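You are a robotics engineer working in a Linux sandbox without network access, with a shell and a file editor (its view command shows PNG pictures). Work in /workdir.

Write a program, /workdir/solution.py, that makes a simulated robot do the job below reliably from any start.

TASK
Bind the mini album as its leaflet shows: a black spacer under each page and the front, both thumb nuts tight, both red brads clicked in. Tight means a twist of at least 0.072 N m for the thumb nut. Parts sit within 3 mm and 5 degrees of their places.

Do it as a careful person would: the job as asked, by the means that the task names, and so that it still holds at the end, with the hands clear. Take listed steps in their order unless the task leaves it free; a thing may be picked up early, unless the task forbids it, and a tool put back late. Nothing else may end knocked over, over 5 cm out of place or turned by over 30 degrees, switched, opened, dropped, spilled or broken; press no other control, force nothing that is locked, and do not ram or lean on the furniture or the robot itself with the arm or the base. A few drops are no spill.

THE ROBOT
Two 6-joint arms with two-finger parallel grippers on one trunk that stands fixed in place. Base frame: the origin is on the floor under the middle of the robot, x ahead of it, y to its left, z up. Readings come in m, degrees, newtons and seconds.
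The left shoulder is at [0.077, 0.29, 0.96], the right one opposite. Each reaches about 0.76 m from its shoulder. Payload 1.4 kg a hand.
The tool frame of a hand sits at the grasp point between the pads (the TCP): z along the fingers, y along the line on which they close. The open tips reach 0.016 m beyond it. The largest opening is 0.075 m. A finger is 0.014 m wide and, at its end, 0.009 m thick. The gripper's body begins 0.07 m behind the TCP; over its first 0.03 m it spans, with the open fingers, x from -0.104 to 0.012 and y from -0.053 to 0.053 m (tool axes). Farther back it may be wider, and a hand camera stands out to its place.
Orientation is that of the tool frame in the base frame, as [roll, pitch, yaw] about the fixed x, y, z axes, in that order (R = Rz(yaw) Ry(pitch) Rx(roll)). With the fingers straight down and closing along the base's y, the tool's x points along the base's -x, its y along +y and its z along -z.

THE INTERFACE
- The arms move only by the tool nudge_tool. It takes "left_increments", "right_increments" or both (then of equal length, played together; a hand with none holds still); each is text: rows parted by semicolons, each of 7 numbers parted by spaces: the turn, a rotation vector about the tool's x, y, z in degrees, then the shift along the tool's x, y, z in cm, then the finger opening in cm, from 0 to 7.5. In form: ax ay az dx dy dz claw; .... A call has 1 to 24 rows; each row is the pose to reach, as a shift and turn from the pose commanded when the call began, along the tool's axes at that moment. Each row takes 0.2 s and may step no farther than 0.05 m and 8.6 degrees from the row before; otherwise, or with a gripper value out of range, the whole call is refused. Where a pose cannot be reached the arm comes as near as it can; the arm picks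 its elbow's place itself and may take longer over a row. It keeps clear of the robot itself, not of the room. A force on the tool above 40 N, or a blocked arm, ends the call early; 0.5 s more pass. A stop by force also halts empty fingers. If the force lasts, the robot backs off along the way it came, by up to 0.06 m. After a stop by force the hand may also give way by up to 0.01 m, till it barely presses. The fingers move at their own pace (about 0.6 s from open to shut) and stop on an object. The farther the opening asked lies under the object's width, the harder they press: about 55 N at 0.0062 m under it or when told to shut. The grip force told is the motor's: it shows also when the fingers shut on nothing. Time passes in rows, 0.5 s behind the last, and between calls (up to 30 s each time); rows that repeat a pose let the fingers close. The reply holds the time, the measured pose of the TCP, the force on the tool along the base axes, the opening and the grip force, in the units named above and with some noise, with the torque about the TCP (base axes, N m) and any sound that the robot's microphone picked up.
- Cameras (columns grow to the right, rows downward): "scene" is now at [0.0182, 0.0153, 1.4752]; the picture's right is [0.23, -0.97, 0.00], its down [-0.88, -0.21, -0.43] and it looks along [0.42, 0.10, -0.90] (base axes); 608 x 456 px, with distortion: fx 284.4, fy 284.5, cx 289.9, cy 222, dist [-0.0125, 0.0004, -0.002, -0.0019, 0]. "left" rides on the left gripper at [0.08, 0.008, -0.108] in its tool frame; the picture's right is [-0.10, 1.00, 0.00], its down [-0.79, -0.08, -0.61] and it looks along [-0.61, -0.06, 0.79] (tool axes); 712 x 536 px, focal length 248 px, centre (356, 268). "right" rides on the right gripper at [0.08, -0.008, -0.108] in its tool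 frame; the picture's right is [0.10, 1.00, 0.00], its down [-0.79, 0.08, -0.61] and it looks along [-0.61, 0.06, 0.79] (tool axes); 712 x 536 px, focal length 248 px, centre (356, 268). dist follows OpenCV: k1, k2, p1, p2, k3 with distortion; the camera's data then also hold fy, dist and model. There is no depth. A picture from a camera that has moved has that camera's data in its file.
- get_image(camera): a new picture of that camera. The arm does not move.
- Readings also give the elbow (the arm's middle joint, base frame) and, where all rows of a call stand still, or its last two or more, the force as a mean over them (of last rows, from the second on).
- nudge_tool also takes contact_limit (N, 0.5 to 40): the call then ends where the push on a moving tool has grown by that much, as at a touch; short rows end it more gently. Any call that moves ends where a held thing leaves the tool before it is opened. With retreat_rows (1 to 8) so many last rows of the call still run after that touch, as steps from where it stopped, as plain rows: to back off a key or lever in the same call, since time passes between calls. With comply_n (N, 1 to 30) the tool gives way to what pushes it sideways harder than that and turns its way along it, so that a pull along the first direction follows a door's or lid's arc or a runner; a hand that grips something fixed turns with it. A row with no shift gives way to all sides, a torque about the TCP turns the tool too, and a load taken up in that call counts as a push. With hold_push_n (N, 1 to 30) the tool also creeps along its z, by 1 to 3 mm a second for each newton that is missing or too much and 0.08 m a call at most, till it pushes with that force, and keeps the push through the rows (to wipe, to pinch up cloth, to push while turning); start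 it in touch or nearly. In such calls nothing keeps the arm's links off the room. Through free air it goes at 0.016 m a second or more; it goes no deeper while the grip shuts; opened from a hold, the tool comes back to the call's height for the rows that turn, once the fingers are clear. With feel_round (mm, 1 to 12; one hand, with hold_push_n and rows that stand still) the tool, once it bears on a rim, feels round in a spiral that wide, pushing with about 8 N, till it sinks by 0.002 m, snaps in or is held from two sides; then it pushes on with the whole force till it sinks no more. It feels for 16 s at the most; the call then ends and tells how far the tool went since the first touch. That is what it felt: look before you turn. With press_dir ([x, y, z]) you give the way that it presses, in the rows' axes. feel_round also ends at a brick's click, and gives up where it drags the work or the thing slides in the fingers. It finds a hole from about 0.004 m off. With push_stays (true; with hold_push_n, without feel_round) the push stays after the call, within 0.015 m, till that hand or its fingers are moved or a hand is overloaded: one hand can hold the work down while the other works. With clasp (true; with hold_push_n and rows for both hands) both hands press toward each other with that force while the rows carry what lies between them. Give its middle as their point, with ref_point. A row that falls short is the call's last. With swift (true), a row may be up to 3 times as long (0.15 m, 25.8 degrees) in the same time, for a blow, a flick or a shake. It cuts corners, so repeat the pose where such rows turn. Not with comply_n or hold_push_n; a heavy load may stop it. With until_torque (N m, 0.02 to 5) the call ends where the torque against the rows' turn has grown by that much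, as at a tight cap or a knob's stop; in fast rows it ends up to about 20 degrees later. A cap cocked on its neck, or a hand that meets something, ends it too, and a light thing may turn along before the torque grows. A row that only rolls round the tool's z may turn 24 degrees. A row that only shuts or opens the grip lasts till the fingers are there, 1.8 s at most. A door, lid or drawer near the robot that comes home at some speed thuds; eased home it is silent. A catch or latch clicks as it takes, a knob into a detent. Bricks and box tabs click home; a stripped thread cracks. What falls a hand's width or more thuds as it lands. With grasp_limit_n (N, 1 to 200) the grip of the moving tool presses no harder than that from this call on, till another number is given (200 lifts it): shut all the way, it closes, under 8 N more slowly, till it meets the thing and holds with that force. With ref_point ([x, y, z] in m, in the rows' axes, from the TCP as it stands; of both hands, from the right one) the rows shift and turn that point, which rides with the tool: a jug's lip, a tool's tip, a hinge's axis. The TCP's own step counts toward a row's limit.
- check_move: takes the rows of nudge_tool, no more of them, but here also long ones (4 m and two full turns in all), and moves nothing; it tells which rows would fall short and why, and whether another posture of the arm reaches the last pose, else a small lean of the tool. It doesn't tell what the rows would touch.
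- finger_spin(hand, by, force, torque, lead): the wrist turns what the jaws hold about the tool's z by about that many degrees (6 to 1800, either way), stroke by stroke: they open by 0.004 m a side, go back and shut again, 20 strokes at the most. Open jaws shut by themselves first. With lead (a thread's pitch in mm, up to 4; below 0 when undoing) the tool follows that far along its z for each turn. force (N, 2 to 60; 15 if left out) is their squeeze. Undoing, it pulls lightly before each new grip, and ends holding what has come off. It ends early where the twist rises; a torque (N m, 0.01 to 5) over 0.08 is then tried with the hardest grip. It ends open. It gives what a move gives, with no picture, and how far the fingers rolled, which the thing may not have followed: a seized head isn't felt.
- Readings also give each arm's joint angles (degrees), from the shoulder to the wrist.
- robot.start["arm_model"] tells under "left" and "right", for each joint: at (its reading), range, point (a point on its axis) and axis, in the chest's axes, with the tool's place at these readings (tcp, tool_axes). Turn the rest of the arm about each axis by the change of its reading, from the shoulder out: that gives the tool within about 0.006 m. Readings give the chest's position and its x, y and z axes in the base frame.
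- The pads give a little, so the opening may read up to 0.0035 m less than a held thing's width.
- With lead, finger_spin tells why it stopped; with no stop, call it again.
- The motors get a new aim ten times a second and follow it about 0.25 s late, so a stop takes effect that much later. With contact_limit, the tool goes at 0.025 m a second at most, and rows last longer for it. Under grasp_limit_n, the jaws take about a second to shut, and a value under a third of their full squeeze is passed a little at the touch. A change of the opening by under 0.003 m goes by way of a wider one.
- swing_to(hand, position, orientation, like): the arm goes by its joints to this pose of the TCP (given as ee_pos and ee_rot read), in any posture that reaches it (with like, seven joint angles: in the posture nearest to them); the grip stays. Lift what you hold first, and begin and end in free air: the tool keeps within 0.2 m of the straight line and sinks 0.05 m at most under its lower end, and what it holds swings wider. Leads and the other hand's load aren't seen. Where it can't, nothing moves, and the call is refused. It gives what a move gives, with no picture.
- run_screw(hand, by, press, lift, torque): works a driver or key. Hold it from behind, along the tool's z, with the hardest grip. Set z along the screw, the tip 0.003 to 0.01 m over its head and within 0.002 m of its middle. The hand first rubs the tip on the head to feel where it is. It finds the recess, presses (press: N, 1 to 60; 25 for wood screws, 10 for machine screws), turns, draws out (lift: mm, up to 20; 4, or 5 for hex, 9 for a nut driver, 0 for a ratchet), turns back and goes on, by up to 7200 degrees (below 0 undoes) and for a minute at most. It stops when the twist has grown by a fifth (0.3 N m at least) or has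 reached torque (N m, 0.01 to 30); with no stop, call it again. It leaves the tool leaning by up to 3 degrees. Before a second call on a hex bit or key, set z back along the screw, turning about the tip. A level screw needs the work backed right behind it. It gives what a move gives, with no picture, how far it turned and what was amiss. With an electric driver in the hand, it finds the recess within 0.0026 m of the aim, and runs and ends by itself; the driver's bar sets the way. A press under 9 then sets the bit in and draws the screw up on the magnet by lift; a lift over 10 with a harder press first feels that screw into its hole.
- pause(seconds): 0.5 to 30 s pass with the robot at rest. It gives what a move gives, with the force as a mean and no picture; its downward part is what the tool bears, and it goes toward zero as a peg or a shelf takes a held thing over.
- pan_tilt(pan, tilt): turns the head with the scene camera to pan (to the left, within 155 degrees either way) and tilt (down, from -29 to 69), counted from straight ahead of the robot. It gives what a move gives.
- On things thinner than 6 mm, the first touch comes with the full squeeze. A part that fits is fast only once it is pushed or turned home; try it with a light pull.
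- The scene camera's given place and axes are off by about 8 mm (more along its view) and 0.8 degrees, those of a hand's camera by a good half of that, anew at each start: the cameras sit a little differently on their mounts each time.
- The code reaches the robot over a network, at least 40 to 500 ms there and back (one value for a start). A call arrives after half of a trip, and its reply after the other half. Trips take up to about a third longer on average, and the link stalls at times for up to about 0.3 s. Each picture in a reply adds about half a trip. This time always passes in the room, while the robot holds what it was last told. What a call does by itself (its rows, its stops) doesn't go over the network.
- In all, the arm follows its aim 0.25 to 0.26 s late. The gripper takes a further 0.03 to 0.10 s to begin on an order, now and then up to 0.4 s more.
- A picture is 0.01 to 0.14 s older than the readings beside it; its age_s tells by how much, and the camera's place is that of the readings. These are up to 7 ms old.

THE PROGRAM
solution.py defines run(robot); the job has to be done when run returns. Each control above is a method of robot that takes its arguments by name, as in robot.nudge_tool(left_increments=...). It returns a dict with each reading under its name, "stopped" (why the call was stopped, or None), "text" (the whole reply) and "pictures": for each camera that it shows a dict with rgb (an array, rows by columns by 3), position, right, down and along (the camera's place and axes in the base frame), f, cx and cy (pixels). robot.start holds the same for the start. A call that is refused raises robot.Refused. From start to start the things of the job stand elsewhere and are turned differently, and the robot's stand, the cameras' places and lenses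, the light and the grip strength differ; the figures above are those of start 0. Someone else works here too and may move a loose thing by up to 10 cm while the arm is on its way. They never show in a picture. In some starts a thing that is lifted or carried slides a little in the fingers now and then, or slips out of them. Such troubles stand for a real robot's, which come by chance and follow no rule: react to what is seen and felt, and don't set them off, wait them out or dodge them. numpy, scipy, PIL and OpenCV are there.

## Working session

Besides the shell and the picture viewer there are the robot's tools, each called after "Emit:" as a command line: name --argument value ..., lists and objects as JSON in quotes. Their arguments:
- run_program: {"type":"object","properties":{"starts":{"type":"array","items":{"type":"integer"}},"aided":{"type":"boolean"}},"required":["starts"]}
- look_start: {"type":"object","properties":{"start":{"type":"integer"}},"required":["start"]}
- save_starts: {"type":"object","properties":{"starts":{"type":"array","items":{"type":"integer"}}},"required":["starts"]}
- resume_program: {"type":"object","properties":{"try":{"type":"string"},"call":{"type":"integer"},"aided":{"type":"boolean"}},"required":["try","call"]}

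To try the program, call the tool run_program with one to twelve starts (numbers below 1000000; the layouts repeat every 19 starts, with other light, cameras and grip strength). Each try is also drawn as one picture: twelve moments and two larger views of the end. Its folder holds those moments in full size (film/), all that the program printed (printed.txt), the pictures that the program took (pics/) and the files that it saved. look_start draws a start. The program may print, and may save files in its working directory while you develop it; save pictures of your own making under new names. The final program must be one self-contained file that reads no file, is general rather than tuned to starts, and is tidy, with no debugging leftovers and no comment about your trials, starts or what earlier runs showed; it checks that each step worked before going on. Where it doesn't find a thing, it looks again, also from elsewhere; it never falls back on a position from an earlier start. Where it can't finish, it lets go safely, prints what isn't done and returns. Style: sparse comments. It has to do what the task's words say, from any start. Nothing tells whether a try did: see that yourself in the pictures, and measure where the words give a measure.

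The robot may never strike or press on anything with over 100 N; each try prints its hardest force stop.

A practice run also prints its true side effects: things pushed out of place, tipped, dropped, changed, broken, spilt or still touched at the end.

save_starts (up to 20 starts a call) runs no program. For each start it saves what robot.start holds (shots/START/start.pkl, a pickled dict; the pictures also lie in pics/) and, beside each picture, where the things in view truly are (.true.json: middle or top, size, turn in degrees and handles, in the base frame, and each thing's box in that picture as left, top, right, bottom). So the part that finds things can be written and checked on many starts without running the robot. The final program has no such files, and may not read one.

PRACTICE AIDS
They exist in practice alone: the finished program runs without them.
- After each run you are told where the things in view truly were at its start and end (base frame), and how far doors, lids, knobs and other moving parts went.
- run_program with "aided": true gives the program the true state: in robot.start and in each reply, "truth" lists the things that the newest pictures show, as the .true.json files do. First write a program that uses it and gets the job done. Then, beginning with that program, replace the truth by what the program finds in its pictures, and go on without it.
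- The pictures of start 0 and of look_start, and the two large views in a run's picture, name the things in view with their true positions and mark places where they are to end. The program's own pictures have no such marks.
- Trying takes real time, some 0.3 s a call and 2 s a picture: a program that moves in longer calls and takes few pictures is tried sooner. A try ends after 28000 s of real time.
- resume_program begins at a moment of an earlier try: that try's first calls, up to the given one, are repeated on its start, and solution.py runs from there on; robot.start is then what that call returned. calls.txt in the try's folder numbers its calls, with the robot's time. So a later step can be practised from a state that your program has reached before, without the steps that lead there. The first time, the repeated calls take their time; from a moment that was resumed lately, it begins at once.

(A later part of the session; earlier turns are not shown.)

```bash
cd /workdir && sed -n 1,520p solution.py
```

```text
"""Binds the mini album: spacers, pages and front onto the posts, then the thumb nuts and the brads."""
import re
from collections import namedtuple
from contextlib import suppress
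from functools import lru_cache
from itertools import product

import cv2
import numpy as np
from scipy.ndimage import uniform_filter1d
from scipy.spatial.transform import Rotation

MM = 1e-3
DEG = np.pi / 180
norm = np.linalg.norm
inv = np.linalg.inv
ALL_ROUND = np.arange(0, 360, 6) * DEG


class Trouble(Exception):
    """A step did not work out."""


# ---------------------------------------------------------------- poses (4 x 4)

def pose(p=(0, 0, 0), turn=(0, 0, 0)):
    T = np.eye(4)
    T[:3, :3] = cv2.Rodrigues(np.asarray(turn, float))[0]
    T[:3, 3] = p
    return T


def level(p, yaw):
    return pose(p, (0, 0, yaw))


def apply(T, points):
    return np.asarray(points, float) @ T[:3, :3].T + T[:3, 3]


def turn_of(T):
    sine = np.array([T[2, 1] - T[1, 2], T[0, 2] - T[2, 0], T[1, 0] - T[0, 1]]) / 2
    cosine = (T[0, 0] + T[1, 1] + T[2, 2] - 1) / 2
    if cosine < -.9:
        return Rotation.from_matrix(T[:3, :3]).as_rotvec()
    return sine / np.sinc(np.arctan2(norm(sine), cosine) / np.pi)


def twist(T):
    return np.r_[T[:3, 3], turn_of(T)]


def yaw_of(T):
    return np.arctan2(T[1, 0], T[0, 0])


def lean_of(T):
    return np.arccos(np.clip(T[2, 2], -1, 1))


def wrap(angle):
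    return (angle + np.pi) % (2 * np.pi) - np.pi


def moved(T, shift):
    T = T.copy()
    T[:3, 3] += shift
    return T


def above(T, height):
    return moved(T, (0, 0, height))


def apart(A, B):
    return norm((A - B)[:2, 3])


def between(A, B, count):
    """Even steps from A up to B."""
    way = twist(inv(A) @ B)
    return [A @ pose(t * way[:3], t * way[3:]) for t in np.arange(1, count + 1) / count]


def hand_pose(p, heading, tilt=0.0):
    """Fingers down and leaning toward the heading, with the camera behind them."""
    return level(p, heading) @ pose(turn=(0, np.pi - tilt, 0))


def spread(xy, z, lean, yaw):
    return np.array([xy * MM, xy * MM, z * MM, lean * DEG, lean * DEG, yaw * DEG])


HALF_TURN = level((0, 0, 0), np.pi)
FLIPS = (np.eye(4), HALF_TURN)


# ---------------------------------------------------------------- the parts (mm; z = 0 is the top face)

COLOURS = dict(
    table=(1, 1, 1), blue=(.63, 1, 1.25), green=(.28, .6, .51), red=(1.25, .32, .28), cream=(1.65, 1.53, 1.31),
    black=(.26, .245, .275), label=(1.5, 1.5, 1.42), kraft=(1.25, .98, .62), walnut=(.88, .66, .51),
    pine=(1.15, .9, .64), brass=(.95, .72, .27), photo=(1.05, 1.13, 1.05), hole=(.15, .14, .13))

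# A convex solid or flat mark. Its outline is sought where `colour` ends (side 1) or where `around` ends (side -1).
Shape = namedtuple('Shape', 'points colour side around weight')


def shape(points, colour, side=1, around=None, weight=1.0):
    return Shape(np.asarray(points, float) * MM, colour, side, around, weight)


def placed(shapes, T, weight=1.0):
    return [s._replace(points=apply(T, s.points), weight=s.weight * weight) for s in shapes]


def box(x0, x1, y0, y1, z0, z1, bevel=0.0):
    flat = [(x, y) for x in (x0, x1) for y in (y0 + bevel, y1 - bevel)]
    flat += [(x, y) for x in (x0 + bevel, x1 - bevel) for y in (y0, y1)] if bevel else []
    return [(x, y, z) for x, y in flat for z in {z0, z1}]


def lathe(x, y, profile):
    angles = np.arange(24) * np.pi / 12
    return [(x + r * np.cos(a), y + r * np.sin(a), z) for r, z in profile for a in angles]


HALF_LENGTH, HALF_WIDTH, HOLE_X, HOLE_Y = 62.45, 29.0, 40.0, 20.5
BRAD_X, BRAD_Y = 49.0, -13.0
CARD, STRIP, COVER = 2.0, 4.0, 3.0
PANEL, PANEL_WIDTH, PANEL_Y = 3.7, 33.85, -7.975
POST, HOLDER_DEPTH = 39.3, 14.3
BLOCK, BLOCK_X, BRAD_HEIGHT, PIN = 10.0, 25.0, 9.8, 5.0
TIP = 16.0


def holes(x, y, radius, around):
    return [shape(lathe(s * x, y, [(radius, 0)]), 'hole', -1, around, 2.0) for s in (-1, 1)]


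def plate(half_length, half_width, thickness, colour):
    """The whole plate and its top face, since the edges of both show."""
    return [shape(box(-half_length, half_length, -half_width, half_width, z, 0), colour) for z in (-thickness, 0)]


def panel(colour):
    return shape(box(-33.85, 33.85, PANEL_Y - PANEL_WIDTH / 2, PANEL_Y + PANEL_WIDTH / 2, 0, PANEL), 'photo', -1, colour, 0.5)


def page_model(colour):
    return [*plate(HALF_LENGTH, HALF_WIDTH, CARD, colour), *holes(HOLE_X, HOLE_Y, 3, colour), panel(colour)]


def front_model():
    return [*plate(HALF_LENGTH, 28.85, COVER, 'black'),
            shape(box(-HALF_LENGTH, HALF_LENGTH, 11.3, 28.85, 0, 0), 'green'),
            shape(box(-35.2, 35.2, -23.25, 5.05, 0, 0, 2.7), 'label'),
            *holes(HOLE_X, 20.4, 2.95, 'green'), *holes(BRAD_X, BRAD_Y, 2.2, 'black')]


def spacer_model():
    return [*plate(62.2, 7.9, STRIP, 'black'), *holes(HOLE_X, 0, 3, 'black')]


def posts(foot):
    profile = [(2.25, foot), (2.5, POST - 1.6), (1.2, POST)]
    return [shape(lathe(s * HOLE_X, HOLE_Y, profile), 'brass', weight=2.0) for s in (-1, 1)]


def back_model():
    layers = ((1.8, -3.05), (.55, -3.6), (0, -4.85), (0, 1.3 - HOLDER_DEPTH), (1.3, -HOLDER_DEPTH))
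    holder = [p for i, z in layers for p in box(i - 77.5, 77.5 - i, i - 44, 44 - i, z, z, 1.4 - .6 * i)]
    return [shape(holder, 'walnut', 1, 'table'),
            shape(box(-HALF_LENGTH, HALF_LENGTH, -HALF_WIDTH, HALF_WIDTH, 0, 0), 'kraft'), panel('kraft')]


def nut_model():
    return [shape(lathe(0, 0, [(9, 0), (9, 10.8), (5.4, 13.3)]), 'brass')]


def brad_model():
    return [shape(lathe(0, 0, [(7.1, 0), (7.1, 8), (4.6, BRAD_HEIGHT)]), 'red')]


def block_model(brads):
    pegs = [s for x in (-BLOCK_X, BLOCK_X)[:brads] for s in placed(brad_model(), pose((x * MM, 0, 0)))]
    return plate(40, 15, BLOCK, 'pine') + pegs


def gripper_model(width):
    """Fingers and body in the tool frame; only the fingertips are true enough to measure by."""
    tip = box(-5.9, 5.9, 0, 2.65, TIP, TIP) + box(-27.2, 6.2, 0, 7.2, -11, -11)
    root = box(-26, 7, 0, 8, -9, -9) + box(-55, -55, 0, 20, -60, -47) + box(2, 12, 0, 27, -68, -58) + [(2, 31, -50)]
    fingers = [shape((np.array(part) + (0, width / 2 / MM + .2, 0)) * (1, s, 1), 'black', side)
               for part, side in ((tip, 1), (root, 0)) for s in (-1, 1)]
    return fingers + [shape(box(-104, 14, -53, 53, -100, -70), 'black', 0)]


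# ---------------------------------------------------------------- pictures

def tone(rgb):
    """Brightness and two hues, scaled so that a distance of 1 is a usual scatter of one material."""
    g = np.log(np.asarray(rgb, np.float32) + .15)
    hue = g[..., ::2] - g[..., 1:2]
    hue /= np.sqrt(1 + (hue ** 2).sum(-1, keepdims=True) / .36)
    return np.concatenate([g.mean(-1, keepdims=True) / .3, hue / .11], -1)


TONES = {name: tone(rgb) for name, rgb in COLOURS.items()}


def fill_hull(mask, pixels, grow=0):
    hull = cv2.convexHull(np.round(np.clip(pixels, -2000, 2000) * 8).astype(np.int32))
    cv2.fillConvexPoly(mask, hull, 1, shift=3)
    if grow:
        cv2.polylines(mask, [hull], True, 1, 2 * grow, shift=3)


def camera_of(picture):
    axes = np.array([picture['right'], picture['down'], picture['along']], float).T
    return pose(picture['position'], Rotation.from_matrix(axes).as_rotvec())


class View:
    """A picture with its camera's pose, in colours relative to the grey of the table."""

    def __init__(self, picture, camera):
        self.picture = picture
        self.raw = np.asarray(picture['rgb'], np.float32)
        self.camera, self.link = camera, None
        self.f = np.array([picture['f'], picture.get('fy', picture['f'])])
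        self.centre = np.array([picture['cx'], picture['cy']], float)
        self.dist = picture.get('dist')
        self.hidden = np.zeros(self.raw.shape[:2], np.uint8)
        self.grey = np.full(3, 120, np.float32)
        self.rgb = self.raw / self.grey

    def pixels(self, points):
        """Pixels of points given in the camera's frame."""
        q = points[..., :2] / np.maximum(points[..., 2:], 1e-3)
        if self.dist is not None:
            k1, k2, p1, p2, k3 = self.dist
            x, y = np.moveaxis(np.clip(q, -2.5, 2.5), -1, 0)
            r = x * x + y * y
            q = np.stack([x * k + 2 * p1 * x * y + p2 * (r + 2 * x * x),
                          y * k + 2 * p2 * x * y + p1 * (r + 2 * y * y)], -1)
        return q * self.f + self.centre

    def project(self, points):
        return self.pixels(apply(inv(self.camera), points))

    def sample(self, pixels):
        """Colours at a grid of pixels, and whether they can be seen."""
        u = np.asarray(pixels, np.float32)
        rgb = cv2.remap(self.rgb, u, None, cv2.INTER_CUBIC, borderMode=cv2.BORDER_REPLICATE)
        return np.maximum(rgb, 0), cv2.remap(self.hidden, u, None, cv2.INTER_NEAREST, borderValue=1) == 0

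    def hide(self, shapes, T, grow=2):
        for s in shapes:
            fill_hull(self.hidden, self.project(apply(T, s.points)), grow)

    def plan(self, centre, radius, step):
        """The level plane through centre as seen from above: colours, visibility and points."""
        ticks = np.arange(-int(radius / step), int(radius / step) + 1) * step
        x, y = np.meshgrid(ticks, ticks)
        points = np.dstack([x, y, 0 * x]) + centre
        return (*self.sample(self.project(points)), points)

    def balance(self, centre, radius, usual=None):
        """Takes the commonest grey round a place for the table's; not one far from the usual, if that is known."""
        self.grey = self.grey if usual is None else usual
        self.rgb = self.raw / self.grey
        rgb, seen, _ = self.plan(centre, radius, radius / 50)
        rgb = rgb[seen]
        t = tone(rgb)
        least, most, tinge = (.45, 9, 2.2) if usual is None else (.7, 1.35, .7)
        grey = (abs(t[:, 1:]).max(1) < tinge) & (rgb.mean(1) > least) & (rgb.mean(1) < most)
        if grey.sum() > 100:
            rgb, t = rgb[grey], t[grey] * (1.5, 2.5, 2.5)
            seeds = t[::max(len(t) // 150, 1)]
            near = ((t[None] - seeds[:, None]) ** 2).sum(-1) < 1
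            self.grey = self.grey * np.median(rgb[near[near.sum(1).argmax()]], axis=0)
            self.rgb = self.raw / self.grey
        return self


# ---------------------------------------------------------------- finding and measuring

Fit = namedtuple('Fit', 'T info score seen')


def outline(view, shapes, T):
    """Points on the visible outlines (in the model's frame), with their outward normals in the picture."""
    covered = view.hidden.copy()
    found = []
    for s in reversed(shapes):
        u = view.pixels(apply(T, s.points))
        a = cv2.convexHull(u.astype(np.float32), returnPoints=False).ravel()
        if s.side and len(a) > 2:
            b = np.roll(a, -1)
            length = norm(u[b] - u[a], axis=1) + 1e-9
            ends = np.r_[0, np.cumsum(length)]
            at = np.linspace(0, ends[-1], int(np.clip(ends[-1] / 2.5, 14, 400)), endpoint=False)
            k = np.searchsorted(ends, at, 'right') - 1
            part = ((at - ends[k]) / length[k])[:, None]
            points = s.points[a[k]] * (1 - part) + s.points[b[k]] * part
            along = ((u[b] - u[a]) / length[:, None])[k]
            normals = along[:, ::-1] * (1, -1)
            normals *= np.sign((normals * (u[a[k]] - u.mean(0))).sum(1))[:, None] * s.side
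            v = view.pixels(apply(T, points)).astype(np.float32)
            free = cv2.remap(covered, v[None], None, cv2.INTER_NEAREST, borderValue=1)[0] == 0
            found.append((s, points[free], normals[free]))
        fill_hull(covered, u, 1)
    return found


def trace(view, s, pixels, normals, reach):
    """How far along each normal the shape's edge lies, and how sure that is."""
    steps = np.arange(-reach - 2, reach + 2.1, .5)
    rgb, seen = view.sample(pixels[:, None] + steps[:, None] * normals[:, None])
    rgb = uniform_filter1d(rgb, 3, axis=0, mode='nearest') if len(rgb) > 30 else rgb
    slope = norm(rgb[:, 5:-3] - rgb[:, 3:-5], axis=-1)
    inside, outside = tone(rgb[:, :-8]), tone(rgb[:, 8:])
    own = TONES[s.colour if s.side > 0 else s.around]
    own = (own + np.median(inside[:, :len(steps) // 2 - 4].reshape(-1, 3), axis=0)) / 2
    like = [1 / (1 + (((t - own) * (.7, 1, 1)) ** 2).sum(-1) / 3) for t in (inside, outside)]
    strength = np.minimum(slope / (rgb[:, 4:-4].mean(-1) + .2), .35) + .1 * slope
    alone = s.side > 0 and s.around is not None
    score = strength * like[0] * np.clip((4 if alone else 2) * (like[0] - like[1]) + (not alone), .05, 1.5)
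    score *= np.exp(-(steps[4:-4] / reach) ** 2) * seen[:, :-8] * seen[:, 8:]
    peak = (slope[:, 1:-1] >= slope[:, :-2]) & (slope[:, 1:-1] >= slope[:, 2:])
    score = score[:, 1:-1] * peak
    row, k = np.arange(len(rgb)), score.argmax(1)
    a, b, c = slope[row, k], slope[row, k + 1], slope[row, k + 2]
    offset = steps[k + 5] + .25 * (a - c) / np.minimum(a - 2 * b + c, -1e-6)
    return offset, np.clip((score[row, k] - .03) / .15, 0, 1)


def fit(view, shapes, start, sigma, reaches=(5, 4, 3, 2, 1.5)):
    """Moves a model from `start` (give or take sigma, along its own axes) onto the edges in the picture."""
    base = inv(view.camera) @ start
    x = np.zeros(6)
    info, score, seen = np.zeros((6, 6)), 0.0, 0
    for reach in reaches:
        T = base @ pose(x[:3], x[3:])
        rows = []
        for s, points, normals in outline(view, shapes, T):
            if len(points) > 2:
                u = view.pixels(apply(T, points))
                offset, sure = trace(view, s, u, normals, reach)
                rows.append(np.c_[points, normals, offset, sure, np.full(len(u), s.weight)])
        if not rows:
            break
        points, normals, offset, sure, weight = np.split(np.vstack(rows), [3, 5, 6, 7], axis=1)
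        offset, sure, weight = offset.ravel(), sure.ravel(), weight.ravel()
        u = view.pixels(apply(T, points))
        J = np.stack([((view.pixels(apply(T @ pose(d[:3], d[3:]), points)) - u) * normals).sum(1)
                      for d in np.eye(6) * 1e-5], 1) / 1e-5
        step = np.zeros(6)
        for width in (1.5 * reach, reach, max(.7 * reach, 1.3), max(.5 * reach, 1.3)):
            miss = offset - J @ step
            w = sure * weight * np.maximum(1 - (miss / width) ** 2, 0) ** 2
            info = J.T @ (J * w[:, None])
            step = np.linalg.solve(info + np.diag(sigma ** -2.0), J.T @ (w * offset) - x / sigma ** 2)
        x = twist(pose(x[:3], x[3:]) @ pose(step[:3], step[3:]))
        score, seen = np.average((sure > .3) & (abs(miss) < 1), weights=weight), len(u)
    return Fit(start @ pose(x[:3], x[3:]), info, score, seen)


def paint(shapes, yaw, step, n):
    """A model's top view, 2n + 1 cells wide: a mask for each of its colours, and one for what borders on them."""
    top = np.full((2 * n + 1, 2 * n + 1), -1)
    for k, s in enumerate(shapes):
        mask = np.zeros(top.shape, np.uint8)
        fill_hull(mask, apply(level((0, 0, 0), yaw), s.points)[:, :2] / step + n)
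        top[mask > 0] = k
    names = sorted({s.colour for s in shapes if s.side > 0})
    masks = {name: np.isin(top, [k for k, s in enumerate(shapes) if s.colour == name]) for name in names}
    body = sum(masks.values()).astype(np.uint8)
    return masks, cv2.dilate(body, np.ones((5, 5), np.uint8)) - body


def search(view, shapes, centre, radius, yaws, count=1, step=2 * MM, apart=20 * MM):
    """Level poses near centre at which the model's top view matches the picture, best first."""
    size = max(norm(s.points[:, :2], axis=1).max() for s in shapes) + 6 * MM
    rgb, seen, points = view.plan(centre, radius + size, step)
    tones = tone(rgb)
    likeness = {name: np.where(seen, 1 / (1 + (((tones - TONES[name]) * (.8, 1, 1)) ** 2).sum(-1) / 4) - .4, 0).astype(np.float32)
                for name in {s.colour for s in shapes if s.side > 0}}
    best, best_yaw = np.full(seen.shape, -9.0), np.zeros(seen.shape)
    for yaw in yaws:
        masks, rim = paint(shapes, yaw, step, int(size / step))
        whole = sum(np.sqrt(mask.sum()) for mask in masks.values())
        total = 0
        for name, mask in masks.items():
            kernel = mask / np.sqrt(max(mask.sum(), 1)) / whole - .4 * rim / rim.sum() * (name == shapes[0].colour)
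            total = total + cv2.filter2D(likeness[name], -1, kernel.astype(np.float32), borderType=cv2.BORDER_CONSTANT)
        best_yaw[total > best] = yaw
        best = np.maximum(best, total)
    best[norm(points - centre, axis=-1) > radius] = -9
    found = []
    for _ in range(count):
        k = np.unravel_index(best.argmax(), best.shape)
        found.append((best[k], level(points[k], best_yaw[k])))
        best[norm(points - points[k], axis=-1) < apart] = -9
    return found


def agreement(view, shapes, T):
    """The share of its area in which the picture bears out a model's colour, for the worst of its colours."""
    n = int(max(norm(s.points[:, :2], axis=1).max() for s in shapes) / MM) + 1
    shares = [1.0]
    for name, mask in paint(shapes, 0, MM, n)[0].items():
        y, x = np.nonzero(cv2.erode(mask.astype(np.uint8), np.ones((5, 5), np.uint8)))
        height = max(s.points[:, 2].max() for s in shapes if s.colour == name)
        rgb, seen = view.sample(view.project(apply(T, np.c_[(x - n) * MM, (y - n) * MM, 0 * x + .7 * height]))[None])
        shares.append(np.mean(norm((tone(rgb[seen]) - TONES[name]) * (.5, 1, 1), axis=-1) < 1.8) if seen.any() else 0)
    return min(shares)


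def hue(rgb):
    rgb = np.asarray(rgb) + .04
    return np.log(rgb[..., ::2] / rgb[..., 1:2])


def lock_on(view, shapes, T, shifts):
    """The shifted pose at which a small coloured thing covers most of its hue, and the share that it covers."""
    points = apply(T, shapes[0].points)
    mask = np.zeros_like(view.hidden)
    fill_hull(mask, view.project(points))
    inside = np.argwhere(mask)[:, ::-1]
    if len(inside) < 12:
        return T, 0.0
    inside = inside[np.linspace(0, len(inside) - 1, min(len(inside), 400)).astype(int)]
    moves = view.project(points.mean(0) + shifts) - view.project(points.mean(0))
    rgb, seen = view.sample(inside + moves[:, None])
    own = hue(COLOURS[shapes[0].colour])
    along, across = np.moveaxis(hue(rgb) @ np.c_[own, own[::-1] * (1, -1)] / (own @ own), -1, 0)
    like = np.clip((along - .4) / .3, 0, 1) * np.clip((.75 - abs(across)) / .3, 0, 1)
    k = ((like - .5) * seen).sum(1).argmax()
    return moved(T, shifts[k]), (like * seen)[k].sum() / max(seen[k].sum(), len(inside) / 4)


def sideways(radius):
    ticks = np.linspace(-radius, radius, 19)
    return np.array([(x, y, 0) for x in ticks for y in ticks])


def upward(least, most):
    return np.outer(np.arange(least, most, .25 * MM), (0, 0, 1))


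def gauge(view, shapes, T):
    """Measures a small thing's direction, and its distance by its size; also gives the share that has its hue."""
    middle = apply(T, shapes[0].points).mean(0)
    along = middle - view.camera[:3, 3]
    right = np.cross(view.camera[:3, 1], along)
    axes = np.c_[right, np.cross(along, right), along]
    frame = pose(middle)
    frame[:3, :3] = axes / norm(axes, axis=0)
    guess, share = lock_on(view, shapes, T, sideways(6 * MM) @ frame[:3, :3].T)
    starts = [moved(frame, (guess - T)[:3, 3]) @ pose((0, 0, depth * MM)) for depth in (0, -9, 9)]
    fits = [fit(view, placed(shapes, inv(frame) @ T), start, spread(2, 8, .2, .1), (3, 3, 2, 1.5, 1.5)) for start in starts]
    best = best_of(fits)
    place = np.mean([f.T[:3, 3] for f in fits if f.score > best.score - .06], axis=0)
    return best._replace(T=moved(T, place - middle)), share


def table_round(view, shapes, T):
    """Near 1 where bare table shows round a thing, as it does not round a picture of it."""
    way = np.c_[np.cos(ALL_ROUND), np.sin(ALL_ROUND), 0 * ALL_ROUND]
    ring = way / abs(way).max(1)[:, None] * (np.ptp(shapes[0].points, axis=0) / 2 + 14 * MM)
    rgb, seen = view.sample(view.project(apply(T, ring))[None])
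    grey = norm((tone(rgb[seen]) - TONES['table']) * (.7, 1, 1), axis=-1) < .8
    return np.clip((grey.sum() + 1) / (seen.sum() + 1) / .4, .15, 1)


def spot(view, shapes, centre, radius, count, on_table):
    """Places where a thing may lie, each with its merit."""
    size = np.ptp(shapes[0].points, axis=0)
    lift = shapes[0].points[:, 2].max() / 2
    yaws, step = (np.arange(0, 360, 9) * DEG, 3 * MM) if size[0] > 1.5 * size[1] else ([0], 2 * MM)
    matches = search(view, shapes, centre + (0, 0, lift), radius, yaws, 8 * count, step, 34 * MM)
    matches = [(score * (table_round(view, shapes, T) if on_table else 1), T) for score, T in matches]
    places = []
    for score, T in sorted(matches, key=lambda match: -match[0])[:count]:
        found = fit(view, shapes, moved(T, (0, 0, -lift)), spread(5, 2, .3, 5), (5, 4, 3, 2, 1.5))
        places.append((score * found.score * (.15 + agreement(view, shapes, found.T)), found.T))
    return places


def measure(view, shapes, guess, radius=0.0, turn=12):
    """A fit from the guess, or from the best match within radius and so many degrees of it."""
    if radius:
        yaws = yaw_of(guess) + np.arange(-turn, turn + 1, 4) * DEG
        guess = search(view, shapes, guess[:3, 3], radius, yaws)[0][1] @ inv(level(guess[:3, 3], yaw_of(guess))) @ guess
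        guess = fit(view, shapes, guess, spread(6, 8, 3, 4), (12, 10, 8, 6, 4, 3)).T
    return fit(view, shapes, guess, spread(3, 3, 1.5, 2), (7, 5, 4, 3, 2, 1.5))


def settle(view, shapes, found):
    """Tries a fit again from close by, since it may have caught on an edge next to the right one."""
    for shift in np.vstack([np.diag([3.5, 3.5, 5]), -np.diag([3.5, 3.5, 5])])[[0, 3, 1, 4, 2, 5]] * MM:
        if .4 < found.score < .95:
            other = fit(view, shapes, found.T @ pose(shift), spread(3, 3, 1.5, 2), (4, 3, 2, 1.5))
            found = other if other.score > found.score + .03 and other.seen > .85 * found.seen else found
    return found


def find_aslant(view, shapes, centre, radius):
    """Poses near centre of a flat thing that may lean on something, best first."""
    leans = np.array([(0, 0, 0), (14, 0, 0), (-14, 0, 0), (0, 14, 0), (0, -14, 0)]) * DEG
    places = []
    for _, T in search(view, shapes, centre, radius, ALL_ROUND, 4, 3 * MM, 25 * MM):
        starts = [T @ flip @ pose(turn=lean) for flip in FLIPS for lean in leans]
        found = best_of(fit(view, shapes, start, spread(8, 12, 10, 6), (14, 11, 8, 6, 4, 3, 2)) for start in starts)
        found = settle(view, shapes, measure(view, shapes, found.T))
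        places.append((found.score * agreement(view, shapes, found.T) * (found.seen > 100), found.T))
    return [T for merit, T in sorted(places, key=lambda place: -place[0]) if merit > .55]
```

```bash
cd /workdir && sed -n 520,1000p solution.py
```

```text
    return [T for merit, T in sorted(places, key=lambda place: -place[0]) if merit > .55]


def best_of(fits):
    return max(fits, key=lambda f: f.score)


# ---------------------------------------------------------------- the arms

JOINTS = [0, 1, 3, 4, 5, 6]
OPEN = .075
FRICTION = np.array([.17, .5, .24, .15, .24, .27]) * DEG     # how far each joint trails its aim
CREEP = np.array([.2, .19, .3, .3, .28, .35]) * DEG         # the travel over which that builds up
STIFFNESS = np.array([80, 80, 80, 10, 10, 10])              # N m per radian
BENT = 26 * DEG                                             # with a straighter elbow the arm strays
PLAY = .14 * DEG                                            # how far the first link trails its motor
PLATE_EDGE, PLATE_TOP = .171, -.105                         # the mounting plate, in the chest's frame
CAMERA_BOX = np.array(box(62, 98, -26, 26, -126, -90)) * MM
# Errors of an arm's readings: joint zeros, sag, place of the base, seat of the gripper, and a passing rest.
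PASSING = spread(.8, .8, .35, .2)
ERRORS = np.r_[[2 * DEG] * 9, [12 * MM] * 3, spread(1.5, 1.5, .6, .6), PASSING]


def slack_after(slack, change):
    """The joints' friction (-1 to 1) after a further turn."""
    way = np.sign(change)
    return way + (slack - way) * np.exp(-abs(change) / CREEP)


def motors_for(goal, link, motor):
    """The motors' angles that bring the links to `goal`, in spite of the first joint's play."""
    turn = goal[0] - link[0]
    return np.r_[goal[0] + PLAY * np.sign(turn) if abs(turn) > .035 * DEG else motor[0], goal[1:]]


@lru_cache(maxsize=None)
def hand_points(width):
    """Points all over the hand and its camera, in the tool frame."""
    half = width / 2 / MM + 29
    solids = [s.points for s in gripper_model(width)] + [CAMERA_BOX, np.array(box(-72, 0, -half, half, -60, -29)) * MM]
    return np.vstack([(t * p[:, None] + (1 - t) * p).reshape(-1, 3) for p in solids for t in (.17, .33, .5)])


class Arm:
    """One arm with its camera. It learns its own errors, so that poses here are true ones."""

    def __init__(self, robot, side):
        self.robot, self.side = robot, side
        start = robot.start
        model = start['arm_model'][side]
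        self.chest = pose(start['chest position'], Rotation.from_matrix(np.array(start['chest axes']).T).as_rotvec())
        axes = np.array(model['axis'], float)[JOINTS] @ self.chest[:3, :3].T
        self.axes = axes / norm(axes, axis=1)[:, None]
        self.points = apply(self.chest, np.array(model['point'])[JOINTS])
        self.screws = np.zeros((6, 4, 4))
        self.screws[:, :3, :3] = np.cross(np.eye(3), self.axes[:, None])
        self.screws[:, :3, 3] = np.cross(self.points, self.axes)
        self.zero = np.radians(model['at'])[JOINTS]
        self.low, self.high = np.radians(model['range'])[JOINTS].T
        self.home = self.chest @ pose(model['tcp'], Rotation.from_matrix(np.array(model['tool_axes']).T).as_rotvec())
        self.errors, self.doubt = np.zeros(len(ERRORS)), np.diag(ERRORS ** 2)
        self.q, self.read = self.zero, self.home
        self.slack, self.lag, self.load = np.zeros(6), 0.0, np.zeros(6)
        self.claw = OPEN
        self.calibrated = self.parked = self.clicked = False
        self.held = self.grey = None
        self.sense(start)
        self.mount = inv(self.read) @ camera_of(start['pictures'][side])

    def chain(self, q):
        """The tool's pose at joint angles q, and its Jacobian."""
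        angles = (q - self.zero)[:, None, None]
        frames = np.eye(4) + np.sin(angles) * self.screws + (1 - np.cos(angles)) * self.screws @ self.screws
        for k in range(1, 6):
            frames[k] = frames[k - 1] @ frames[k]
        T = frames[5] @ self.home
        axes = (frames[:, :3, :3] @ self.axes[..., None])[..., 0].T
        arms = T[:3, 3:] - (frames[:, :3, :3] @ self.points[..., None])[..., 0].T - frames[:, :3, 3].T
        return T, np.vstack([axes[[1, 2, 0]] * arms[[2, 0, 1]] - axes[[2, 0, 1]] * arms[[1, 2, 0]], axes])

    def nominal(self, q):
        return self.chain(q)[0]

    def actual(self, q, errors=None):
        e = self.errors if errors is None else errors
        q = q + e[:6]
        q[1:4] += e[6:9] * self.chain(q)[1][2, 1:4]
        T = self.nominal(q) @ pose(e[12:15], e[15:18])
        T[:3, :3] = pose(turn=e[21:24])[:3, :3] @ T[:3, :3]
        return moved(T, e[9:12] + e[18:21])

    def link(self):
        return self.q - np.eye(6)[0] * PLAY * self.lag

    def tool(self):
        return self.actual(self.link())

    def solve(self, target, seed=None, model=None):
        """Joint angles for a pose of the tool, or None if it is out of reach."""
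        model = model or self.actual
        q = self.guess(target) if seed is None else seed
        for _ in range(16):
            T = model(q)
            miss = np.r_[target[:3, 3] - T[:3, 3], turn_of(target @ T.T)]
            if norm(miss) < 3e-5:
                return q
            J = self.chain(q)[1]
            step = np.linalg.solve(J.T @ J + 1e-6 * np.eye(6), J.T @ miss)
            q = np.clip(q + step * min(1, .5 / abs(step).max()), self.low, self.high)
        return None

    def bearing(self, T):
        return np.arctan2(*(T[1::-1, 3] - self.points[0, 1::-1]))

    def guess(self, target):
        def bearings(T):
            return self.bearing(T), wrap(np.arctan2(-T[0, 1], T[1, 1]) - self.bearing(T))

        q = np.array([0, 45, 85, 45, 90, 0]) * DEG
        change = np.subtract(bearings(target), bearings(self.nominal(q)))
        q[[0, 5]] += wrap(change) * np.sign(self.axes[[0, 5], 2])
        return np.clip(q, self.low, self.high)

    def ease(self, target, width=OPEN):
        """How far (in degrees) a pose keeps from the joints' limits; negative if it cannot be taken."""
        q = self.solve(target)
        if q is None:
            return -1.0
        for T in (moved(target, -self.errors[9:12]), self.nominal(q)):
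            x, _, z = apply(inv(self.chest) @ T, hand_points(width)).T
            if np.maximum(x - PLATE_EDGE, z - PLATE_TOP).min() < 8 * MM:
                return -1.0
        room = np.minimum(q - self.low, self.high - q) / DEG
        return min(room.min(), 2 * (q[2] - BENT) / DEG)

    def inward(self, T):
        return -np.array([np.cos(self.bearing(T)), np.sin(self.bearing(T)), 0])

    def drawn_in(self, target):
        """A far pose, drawn toward the shoulder by as much as it takes to keep the elbow bent."""
        far = norm((target[:3, 3] - self.points[0])[:2]) > .35
        for shift in np.arange(0, 60 * far, 4) * MM:
            T = moved(target, shift * self.inward(target))
            q = self.solve(T)
            if q is not None and q[2] > BENT:
                return T
        return target

    def sense(self, reply):
        turn = Rotation.from_euler('xyz', reply[self.side + '_ee_rot'], degrees=True).as_rotvec()
        read = pose(reply[self.side + '_ee_pos'], turn)
        q = np.radians(reply[self.side + '_joint angles'])[JOINTS]
        finer = self.solve(read, q, self.nominal)
        q = q if finer is None or abs(finer - q).max() > .5 * DEG else finer
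        way = twist(inv(self.read) @ read)
        self.forget(np.exp(-norm(way[:3]) / .08 - norm(way[3:]) / .5))
        self.lag = np.clip(self.lag + (q[0] - self.q[0]) / PLAY, -1, 1)
        self.slack = slack_after(self.slack, q - self.q)
        self.q, self.read, self.reply = q, read, reply
        self.width = reply[self.side + '_gripper_width']
        for word in re.findall('snap|click|pop', ' '.join(re.findall('heard:.*', reply['text']))):
            self.clicked = word != 'pop'

    def forget(self, keep):
        fade = np.r_[np.ones(18), np.full(6, keep)]
        fresh = np.r_[np.full(6, (.05 * DEG) ** 2 * (1 - keep)), np.zeros(12), PASSING ** 2 * (1.03 - keep ** 2)]
        self.errors = self.errors * fade
        self.doubt = self.doubt * np.outer(fade, fade) + np.diag(fresh)

    def send(self, rows, **options):
        """Plays poses given in the tool's frame."""
        text = ';'.join(' '.join('%.4f' % v for v in (*turn_of(T) / DEG, *T[:3, 3] * 100, self.claw * 100)) for T in rows)
        try:
            self.sense(self.robot.nudge_tool(**{self.side + '_increments': text}, **options))
        except self.robot.Refused as refusal:
            raise Trouble('a move was refused: %s' % refusal)
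        if self.reply['stopped']:
            self.load = np.zeros(6)
            raise Trouble('the %s arm was stopped: %s' % (self.side, self.reply['stopped']))

    def command(self):
        """The joints' present aim, from which the next rows count; under load it lies beyond what the tool touches."""
        return self.q + self.slack * FRICTION + self.load

    def bearing_down(self, q, force):
        """How far the joints' aim has to lie beyond q for a downward push."""
        return -force * self.chain(q)[1][2] / STIFFNESS

    def step(self, goal, pace):
        """One call toward the link angles `goal`, on a straight line, making up for friction and play."""
        change = goal - self.link()
        goal = motors_for(goal, self.link(), self.q)
        begin = self.command()
        aim = goal + slack_after(self.slack, goal - self.q) * FRICTION
        if norm(self.chain(self.q)[1][:3] @ change) < 2 * MM:
            aim -= .2 * (aim - begin + self.load)
        first, last = self.nominal(begin), self.nominal(aim)
        way = [self.nominal(begin + t * (aim - begin)) for t in np.linspace(0, 1, 9)]
        angle = max(norm(turn_of(inv(a) @ b)) for a, b in zip(way, way[1:])) * 8
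        count = int(np.ceil(max(norm((last - first)[:3, 3]) / pace, angle / (7 * DEG), 1e-3)))
        speeds = np.r_[.5, np.ones(count - 1), .35, .15] if count > 1 or norm((last - first)[:3, 3]) > 3 * MM else np.ones(1)
        rows = []
        for t in (np.cumsum(speeds) / speeds.sum())[:24]:
            T = self.nominal(begin + t * (aim - begin))
            T[:3, 3] = first[:3, 3] + t * (last - first)[:3, 3]
            rows.append(inv(first) @ T)
        self.load = np.zeros(6)
        self.send(rows)

    def miss(self, target):
        off = twist(inv(target) @ self.tool())
        return max(norm(off[:3]), norm(off[3:]) * .05)

    def angles(self, target, seed=None):
        goal = self.solve(target, seed)
        if goal is None:
            raise Trouble('a pose is out of reach')
        return goal

    def go(self, target, within=4 * MM, pace=35 * MM, tries=5, until=None):
        goal, short = self.angles(target), np.zeros(6)
        for _ in range(tries):
            self.step(goal, pace)
            push = self.reply[self.side + '_wrist_force'][2]
            if push > 5.5:
                self.load = self.bearing_down(self.q, push)
            if push > 5.5 or (until() if until else self.miss(target) < within):
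                break
            if 'out of reach' in self.reply['text'] and self.miss(target) > max(within, 6 * MM):
                raise Trouble('the %s arm falls short of a pose' % self.side)
            before, short = short, goal - self.link()
            first, second = (self.chain(self.q)[1][:3] @ np.c_[before, short]).T
            if norm(first) < 30 * MM and first @ second > (4 * MM) ** 2:
                self.load = before + short
                break

    def play(self, path, forces=0.0, **options):
        """Follows poses, one a row, bearing down with the given forces."""
        first = self.nominal(self.command())
        link, motor, slack = self.link(), self.q, self.slack
        rows = []
        for k, (target, force) in enumerate(zip(path, np.broadcast_to(forces, len(path))), 1):
            link, before = self.angles(target, link), link
            motor, before = motors_for(link, before, motor), motor
            slack = slack_after(slack, motor - before)
            aim = motor + slack * FRICTION + self.bearing_down(motor, force) + max(1 - k / 3, 0) * self.load
            rows.append(inv(first) @ self.nominal(aim))
        self.send(rows, **options)
        self.load = aim - self.q - self.slack * FRICTION

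    def press(self, target, force, rows=8):
        self.play(between(self.tool(), target, rows), np.linspace(0, force, rows))

    def feel(self, contact, sway, force, phase, ease_off):
        """Sinks to the pose where what is held catches, and bears down more and more while it sways two ways."""
        start = 2.5 * MM * ease_off
        path = between(self.tool(), above(contact, start), 3)
        for k in range(1, 22):
            swing = np.sin(phase + 2 * np.pi * k / np.array([5, 14])) @ sway * min(1, k / 2, (21 - k) / 2)
            path.append(above(moved(contact, swing), start * max(1 - k / 6, 0)))
        self.play(path, force * np.clip((np.arange(24) - 8) / 14, 0 if ease_off else .25, 1))

    def relax(self):
        if norm(self.chain(self.q)[1][:3] @ self.load) > MM:
            self.step(self.link(), 8 * MM)

    def rise(self, height):
        """Up to a height, as far as the arm reaches."""
        for gap in np.arange(height - self.tool()[2, 3], 3 * MM, -5 * MM):
            target = self.drawn_in(above(self.tool(), gap))
            if self.solve(target) is not None:
                self.go(target, tries=1, pace=20 * MM)
                break

    def grip(self, width, force=None):
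        self.claw = float(np.clip(width, 0, OPEN))
        aim = self.command()
        self.send([np.eye(4)] * 2, **({'grasp_limit_n': force} if force else {}))
        self.load += aim - self.command()

    def look(self, table):
        tool = self.tool()
        view = View(self.robot.get_image(camera=self.side)['pictures'][self.side], tool @ self.mount)
        view.link = self.link()
        view.hide(gripper_model(self.width), tool)
        return view.balance(np.r_[tool[:2, 3], table], .15, self.grey)

    def learn(self, view, found, known):
        """A thing known to be at `known` was found elsewhere: that is the arm's own error (a Kalman step)."""
        relative = inv(view.camera) @ found.T
        noise = 5 * inv(found.info + np.diag(spread(50, 50, 30, 30) ** -2)) + np.diag(spread(.15, .25, .1, .05) ** 2)

        def offset(errors):
            return twist(inv(known) @ self.actual(view.link, errors) @ self.mount @ relative)

        errors = self.errors
        for again in range(3):
            here = offset(errors)
            H = np.stack([offset(errors + d) - here for d in np.eye(len(errors)) * 1e-5], 1) / 1e-5
            news = here + H @ (self.errors - errors)
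            surprise = news @ np.linalg.solve(H @ self.doubt @ H.T + noise, news)
            if surprise > 25 and not again:
                self.doubt[18:, 18:] += np.diag(PASSING ** 2) * surprise / 12
            gain = self.doubt @ H.T @ inv(H @ self.doubt @ H.T + noise)
            errors = self.errors - gain @ news
        self.errors, self.doubt = errors, self.doubt - gain @ H @ self.doubt
        view.camera = self.actual(view.link) @ self.mount

    def seat_camera(self, views):
        """Finds the camera's true seat on the hand from the open fingers, which stand out in the mean of the views."""
        mean = View(dict(views[0].picture, rgb=np.mean([v.raw for v in views], axis=0)), self.mount)
        fingers = placed(gripper_model(OPEN), inv(self.mount))
        starts = [self.mount @ pose(shift * MM) for shift in np.vstack([np.diag([7, 7, 12]), np.diag([-7, -7, -12])])]
        found = best_of(fit(mean, fingers, T, spread(5, 8, .4, .4), (14, 12, 10, 7, 5, 3, 2, 1.5)) for T in [self.mount] + starts)
        if found.score < .8:
            return False
        self.mount = self.mount @ inv(found.T) @ self.mount
        return True


# ---------------------------------------------------------------- the job

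PAGES = ('blue', 'red', 'cream', 'green')       # the leaflet's order, from the back up
BITE = 4.5 * MM                                 # how far the fingertips reach below a sheet's top face
EMPTY, ON_EDGE = 1 * MM, 5 * MM                 # openings below which the fingers hold nothing, or a sheet by its faces
SHOULDER = 7 * MM                               # where a post widens, from its tip
PROBES = np.array([(0, 0), (0, 0), (0, 0), (-2.5, 0), (2.5, 0), (0, -1.5), (0, 1.5), (-1.5, 0), (1.5, 0)]) * MM
GOOD = .72                                      # share of an outline that has to be found
THREAD = 6 * 360 * DEG                          # how far a nut turns from where it takes hold
TIGHT = .155                                    # N m at the wrist, of which about .06 is friction
REACH = 103 * DEG                               # how far the wrist rolls either way on a nut


def lowest(hand):
    return apply(hand, np.array(box(-6, 6, 0, 0, TIP, TIP)) * MM)[:, 2].min()


def grip_pose(ahead, heading, tilt, height):
    """The hand in a thing's frame, its fingertips so far ahead of the middle and reaching down to a height."""
    hand = hand_pose((0, 0, 0), heading, tilt)
    tips = apply(hand, (0, 0, TIP * MM))
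    return moved(hand, (ahead * np.cos(heading) - tips[0], ahead * np.sin(heading) - tips[1], height - lowest(hand)))


class Part:
    def __init__(self, name, shapes, width, height):
        self.name, self.shapes, self.breadth = name, shapes, width
        self.height = height * MM               # of its frame over the table, as it is laid out
        self.T = self.home = self.fell = None
        self.barred, self.missed, self.refuted = [], [], []
        self.hold(width)

    def hold(self, width, room=18, middle=(0, 0, 0)):
        """Sets where the fingers take it, and by how much wider they open."""
        self.width, self.opening, self.middle = width * MM, min((width + room) * MM, OPEN), np.array(middle) * MM


class Sheet(Part):
    """A flat part that goes on the posts."""

    def __init__(self, name, shapes, width, thickness):
        super().__init__(name, shapes, width, 13 + thickness)
        self.thickness = thickness * MM
        self.strip = name == 'spacer'
        self.top = (0, PANEL_Y, PANEL) if name in PAGES else (0, 0, 0)
        self.holes = np.array([(s * HOLE_X, 0 if self.strip else HOLE_Y, -thickness) for s in (-1, 1)]) * MM

    def hangs_over(self, goal):
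        return norm(apply(inv(goal) @ self.T, self.holes)[:, :2] - self.holes[:, :2], axis=1).max() < 5 * MM

    def lies_at(self, goal):
        gap = apply(inv(goal) @ self.T, self.holes)[:, 2].max() + self.thickness
        return gap < (3.2 if self.name == 'front' else 4.5) * MM

    def grips(self, _):
        """Ways to hold it clear of the rails it lies on, each with its cost."""
        tilts = (15, 20, 25, 30, 35) if self.strip else (-28, -22, -15, -10, 0, 10, 15, 20, 25, 30)
        offsets = (0, -22, 22, -40, 40) if self.strip else (0, -12, 12) + ((-24, 24) if self.middle.any() else (-48, 48, 55))
        for heading, tilt, offset in product((0, np.pi), tilts, offsets):
            cost = abs(tilt - 10) * .4 + abs(offset) * (1.5 if self.strip else .4) + 8 * (offset > 20) + 35 * (tilt < -15)
            yield cost, moved(grip_pose(offset * MM, heading, tilt * DEG, -BITE), self.middle)


class Knob(Part):
    """A nut or a brad; its frame is in the middle of the face that it stands on."""

    def __init__(self, name, shapes, width, height, place, clear):
        super().__init__(name, shapes, width, height)
        self.place, self.clear = np.array(place) * MM, clear * MM
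        self.doubt, self.upright, self.arm = None, False, None
        self.turned, self.misses = 0.0, 0

    def put(self, T, across, up):
        self.T, self.doubt = level(T[:3, 3], 0), np.diag([across, across, up]) ** 2

    def grips(self, bearing):
        for tilt in (0,) if self.upright else (0, 15, 20, 25, 30, 35, 40, 44, 47, 50, 52):
            for aside in (REACH / DEG - 4,) if self.upright else (0, -20, 20):
                ahead = 3 * MM if tilt else 0
                yield tilt * .5 + abs(aside) * .1, grip_pose(ahead, bearing + aside * DEG, tilt * DEG, self.clear)


class Job:
    def __init__(self, robot):
        self.robot = robot
        self.arms = [Arm(robot, 'right'), Arm(robot, 'left')]
        self.album = self.table = self.block = None
        self.height, self.shaken = 0.0, False
        self.todo, self.done, self.vacant = [], [], []
        for name in PAGES + ('front',):
            shapes, thickness = (front_model(), COVER) if name == 'front' else (page_model(name), CARD)
            self.todo += [Sheet('spacer', spacer_model(), 16, STRIP), Sheet(name, shapes, 2 * HALF_WIDTH, thickness)]
        self.todo += [Knob('nut', nut_model(), 18, 0, (s * HOLE_X, HOLE_Y), 3) for s in (-1, 1)]
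        self.todo += [Knob('brad', brad_model(), 14.4, BLOCK, (s * BRAD_X, BRAD_Y), 2.2) for s in (-1, 1)]

    def left(self, name):
        return [part for part in self.todo if part.name == name]

    def seat(self, part):
        """A part's place on the album as it now stands."""
        if isinstance(part, Knob):
            return pose((*part.place, self.height))
        return pose((0, HOLE_Y * MM - part.holes[0, 1], self.height + part.thickness))

    def capped(self):
        return sum(part.name == 'nut' and part.arm is not None for part in self.done + self.todo)

    def album_model(self):
        sheets = [part for part in self.done if isinstance(part, Sheet)]
        knobs = [part for part in self.done if isinstance(part, Knob)]
        holder, *back = back_model()
        closed = len(sheets) == 2 * len(PAGES) + 2
        model = [holder._replace(weight=.5 if closed else 1), *back]
        if len(sheets) > 2:
            model[1:] = [s._replace(side=0) for s in back]
        for sheet in sheets[:-2]:
            model += placed([sheet.shapes[0]._replace(side=0)], sheet.seat)
        for sheet in sheets[-2:]:
            model += placed(sheet.shapes, sheet.seat, 1 if sheet.name == 'front' else .2)
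        model += posts(self.height / MM)[self.capped():]
        return model + [s for knob in knobs for s in placed(knob.shapes, knob.seat, .5)]

    # ------------------------------------------------------------ getting about

    def travel(self, arm, target, within=4 * MM):
        safe = self.album[2, 3] + (68 + 12 * (self.height > 28 * MM)) * MM
        if apart(arm.tool(), target) > 30 * MM or norm(turn_of(inv(arm.tool()) @ target)) > 15 * DEG:
            arm.rise(safe)
            high = arm.drawn_in(above(target, max(safe - target[2, 3], 0)))
            arm.go(target if arm.solve(high) is None else high, 12 * MM)
        if arm.miss(target) > within:
            arm.go(target, within)

    def hover(self, arm, spot, heading, tilt):
        """Takes up a viewpoint, or the nearest one that the arm reaches."""
        inward = np.r_[arm.points[0, :2] - spot[:2], 0]
        poses = (hand_pose(spot + share * inward, heading, tilt) for share in np.arange(0, .4, .03))
        target = next((T for T in poses if arm.ease(T) > 7), None)
        if target is not None:
            self.travel(arm, target, 12 * MM)
        return arm.look(self.table)

    def park(self, arm):
        if not arm.parked:
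            if self.album is not None:
                arm.rise(self.album[2, 3] + 110 * MM)
            aside = arm.chest @ hand_pose((.25, .37 if arm.side == 'left' else -.37, .04), 0)
            arm.go(arm.actual(arm.solve(aside, model=arm.nominal)), 20 * MM)
            arm.parked = True

    def use(self, arm):
        for other in self.arms:
            if other is not arm:
                self.park(other)
        arm.parked = False

    def fouls(self, part, hand):
        """Whether an open finger would come down on a post."""
        column = np.array([(s * HOLE_X, HOLE_Y, z) for s in (-1, 1) for z in np.linspace(0, POST, 10)]) * MM
        x, y, z = apply(inv(hand) @ self.album, column).T
        up = TIP * MM - z
```

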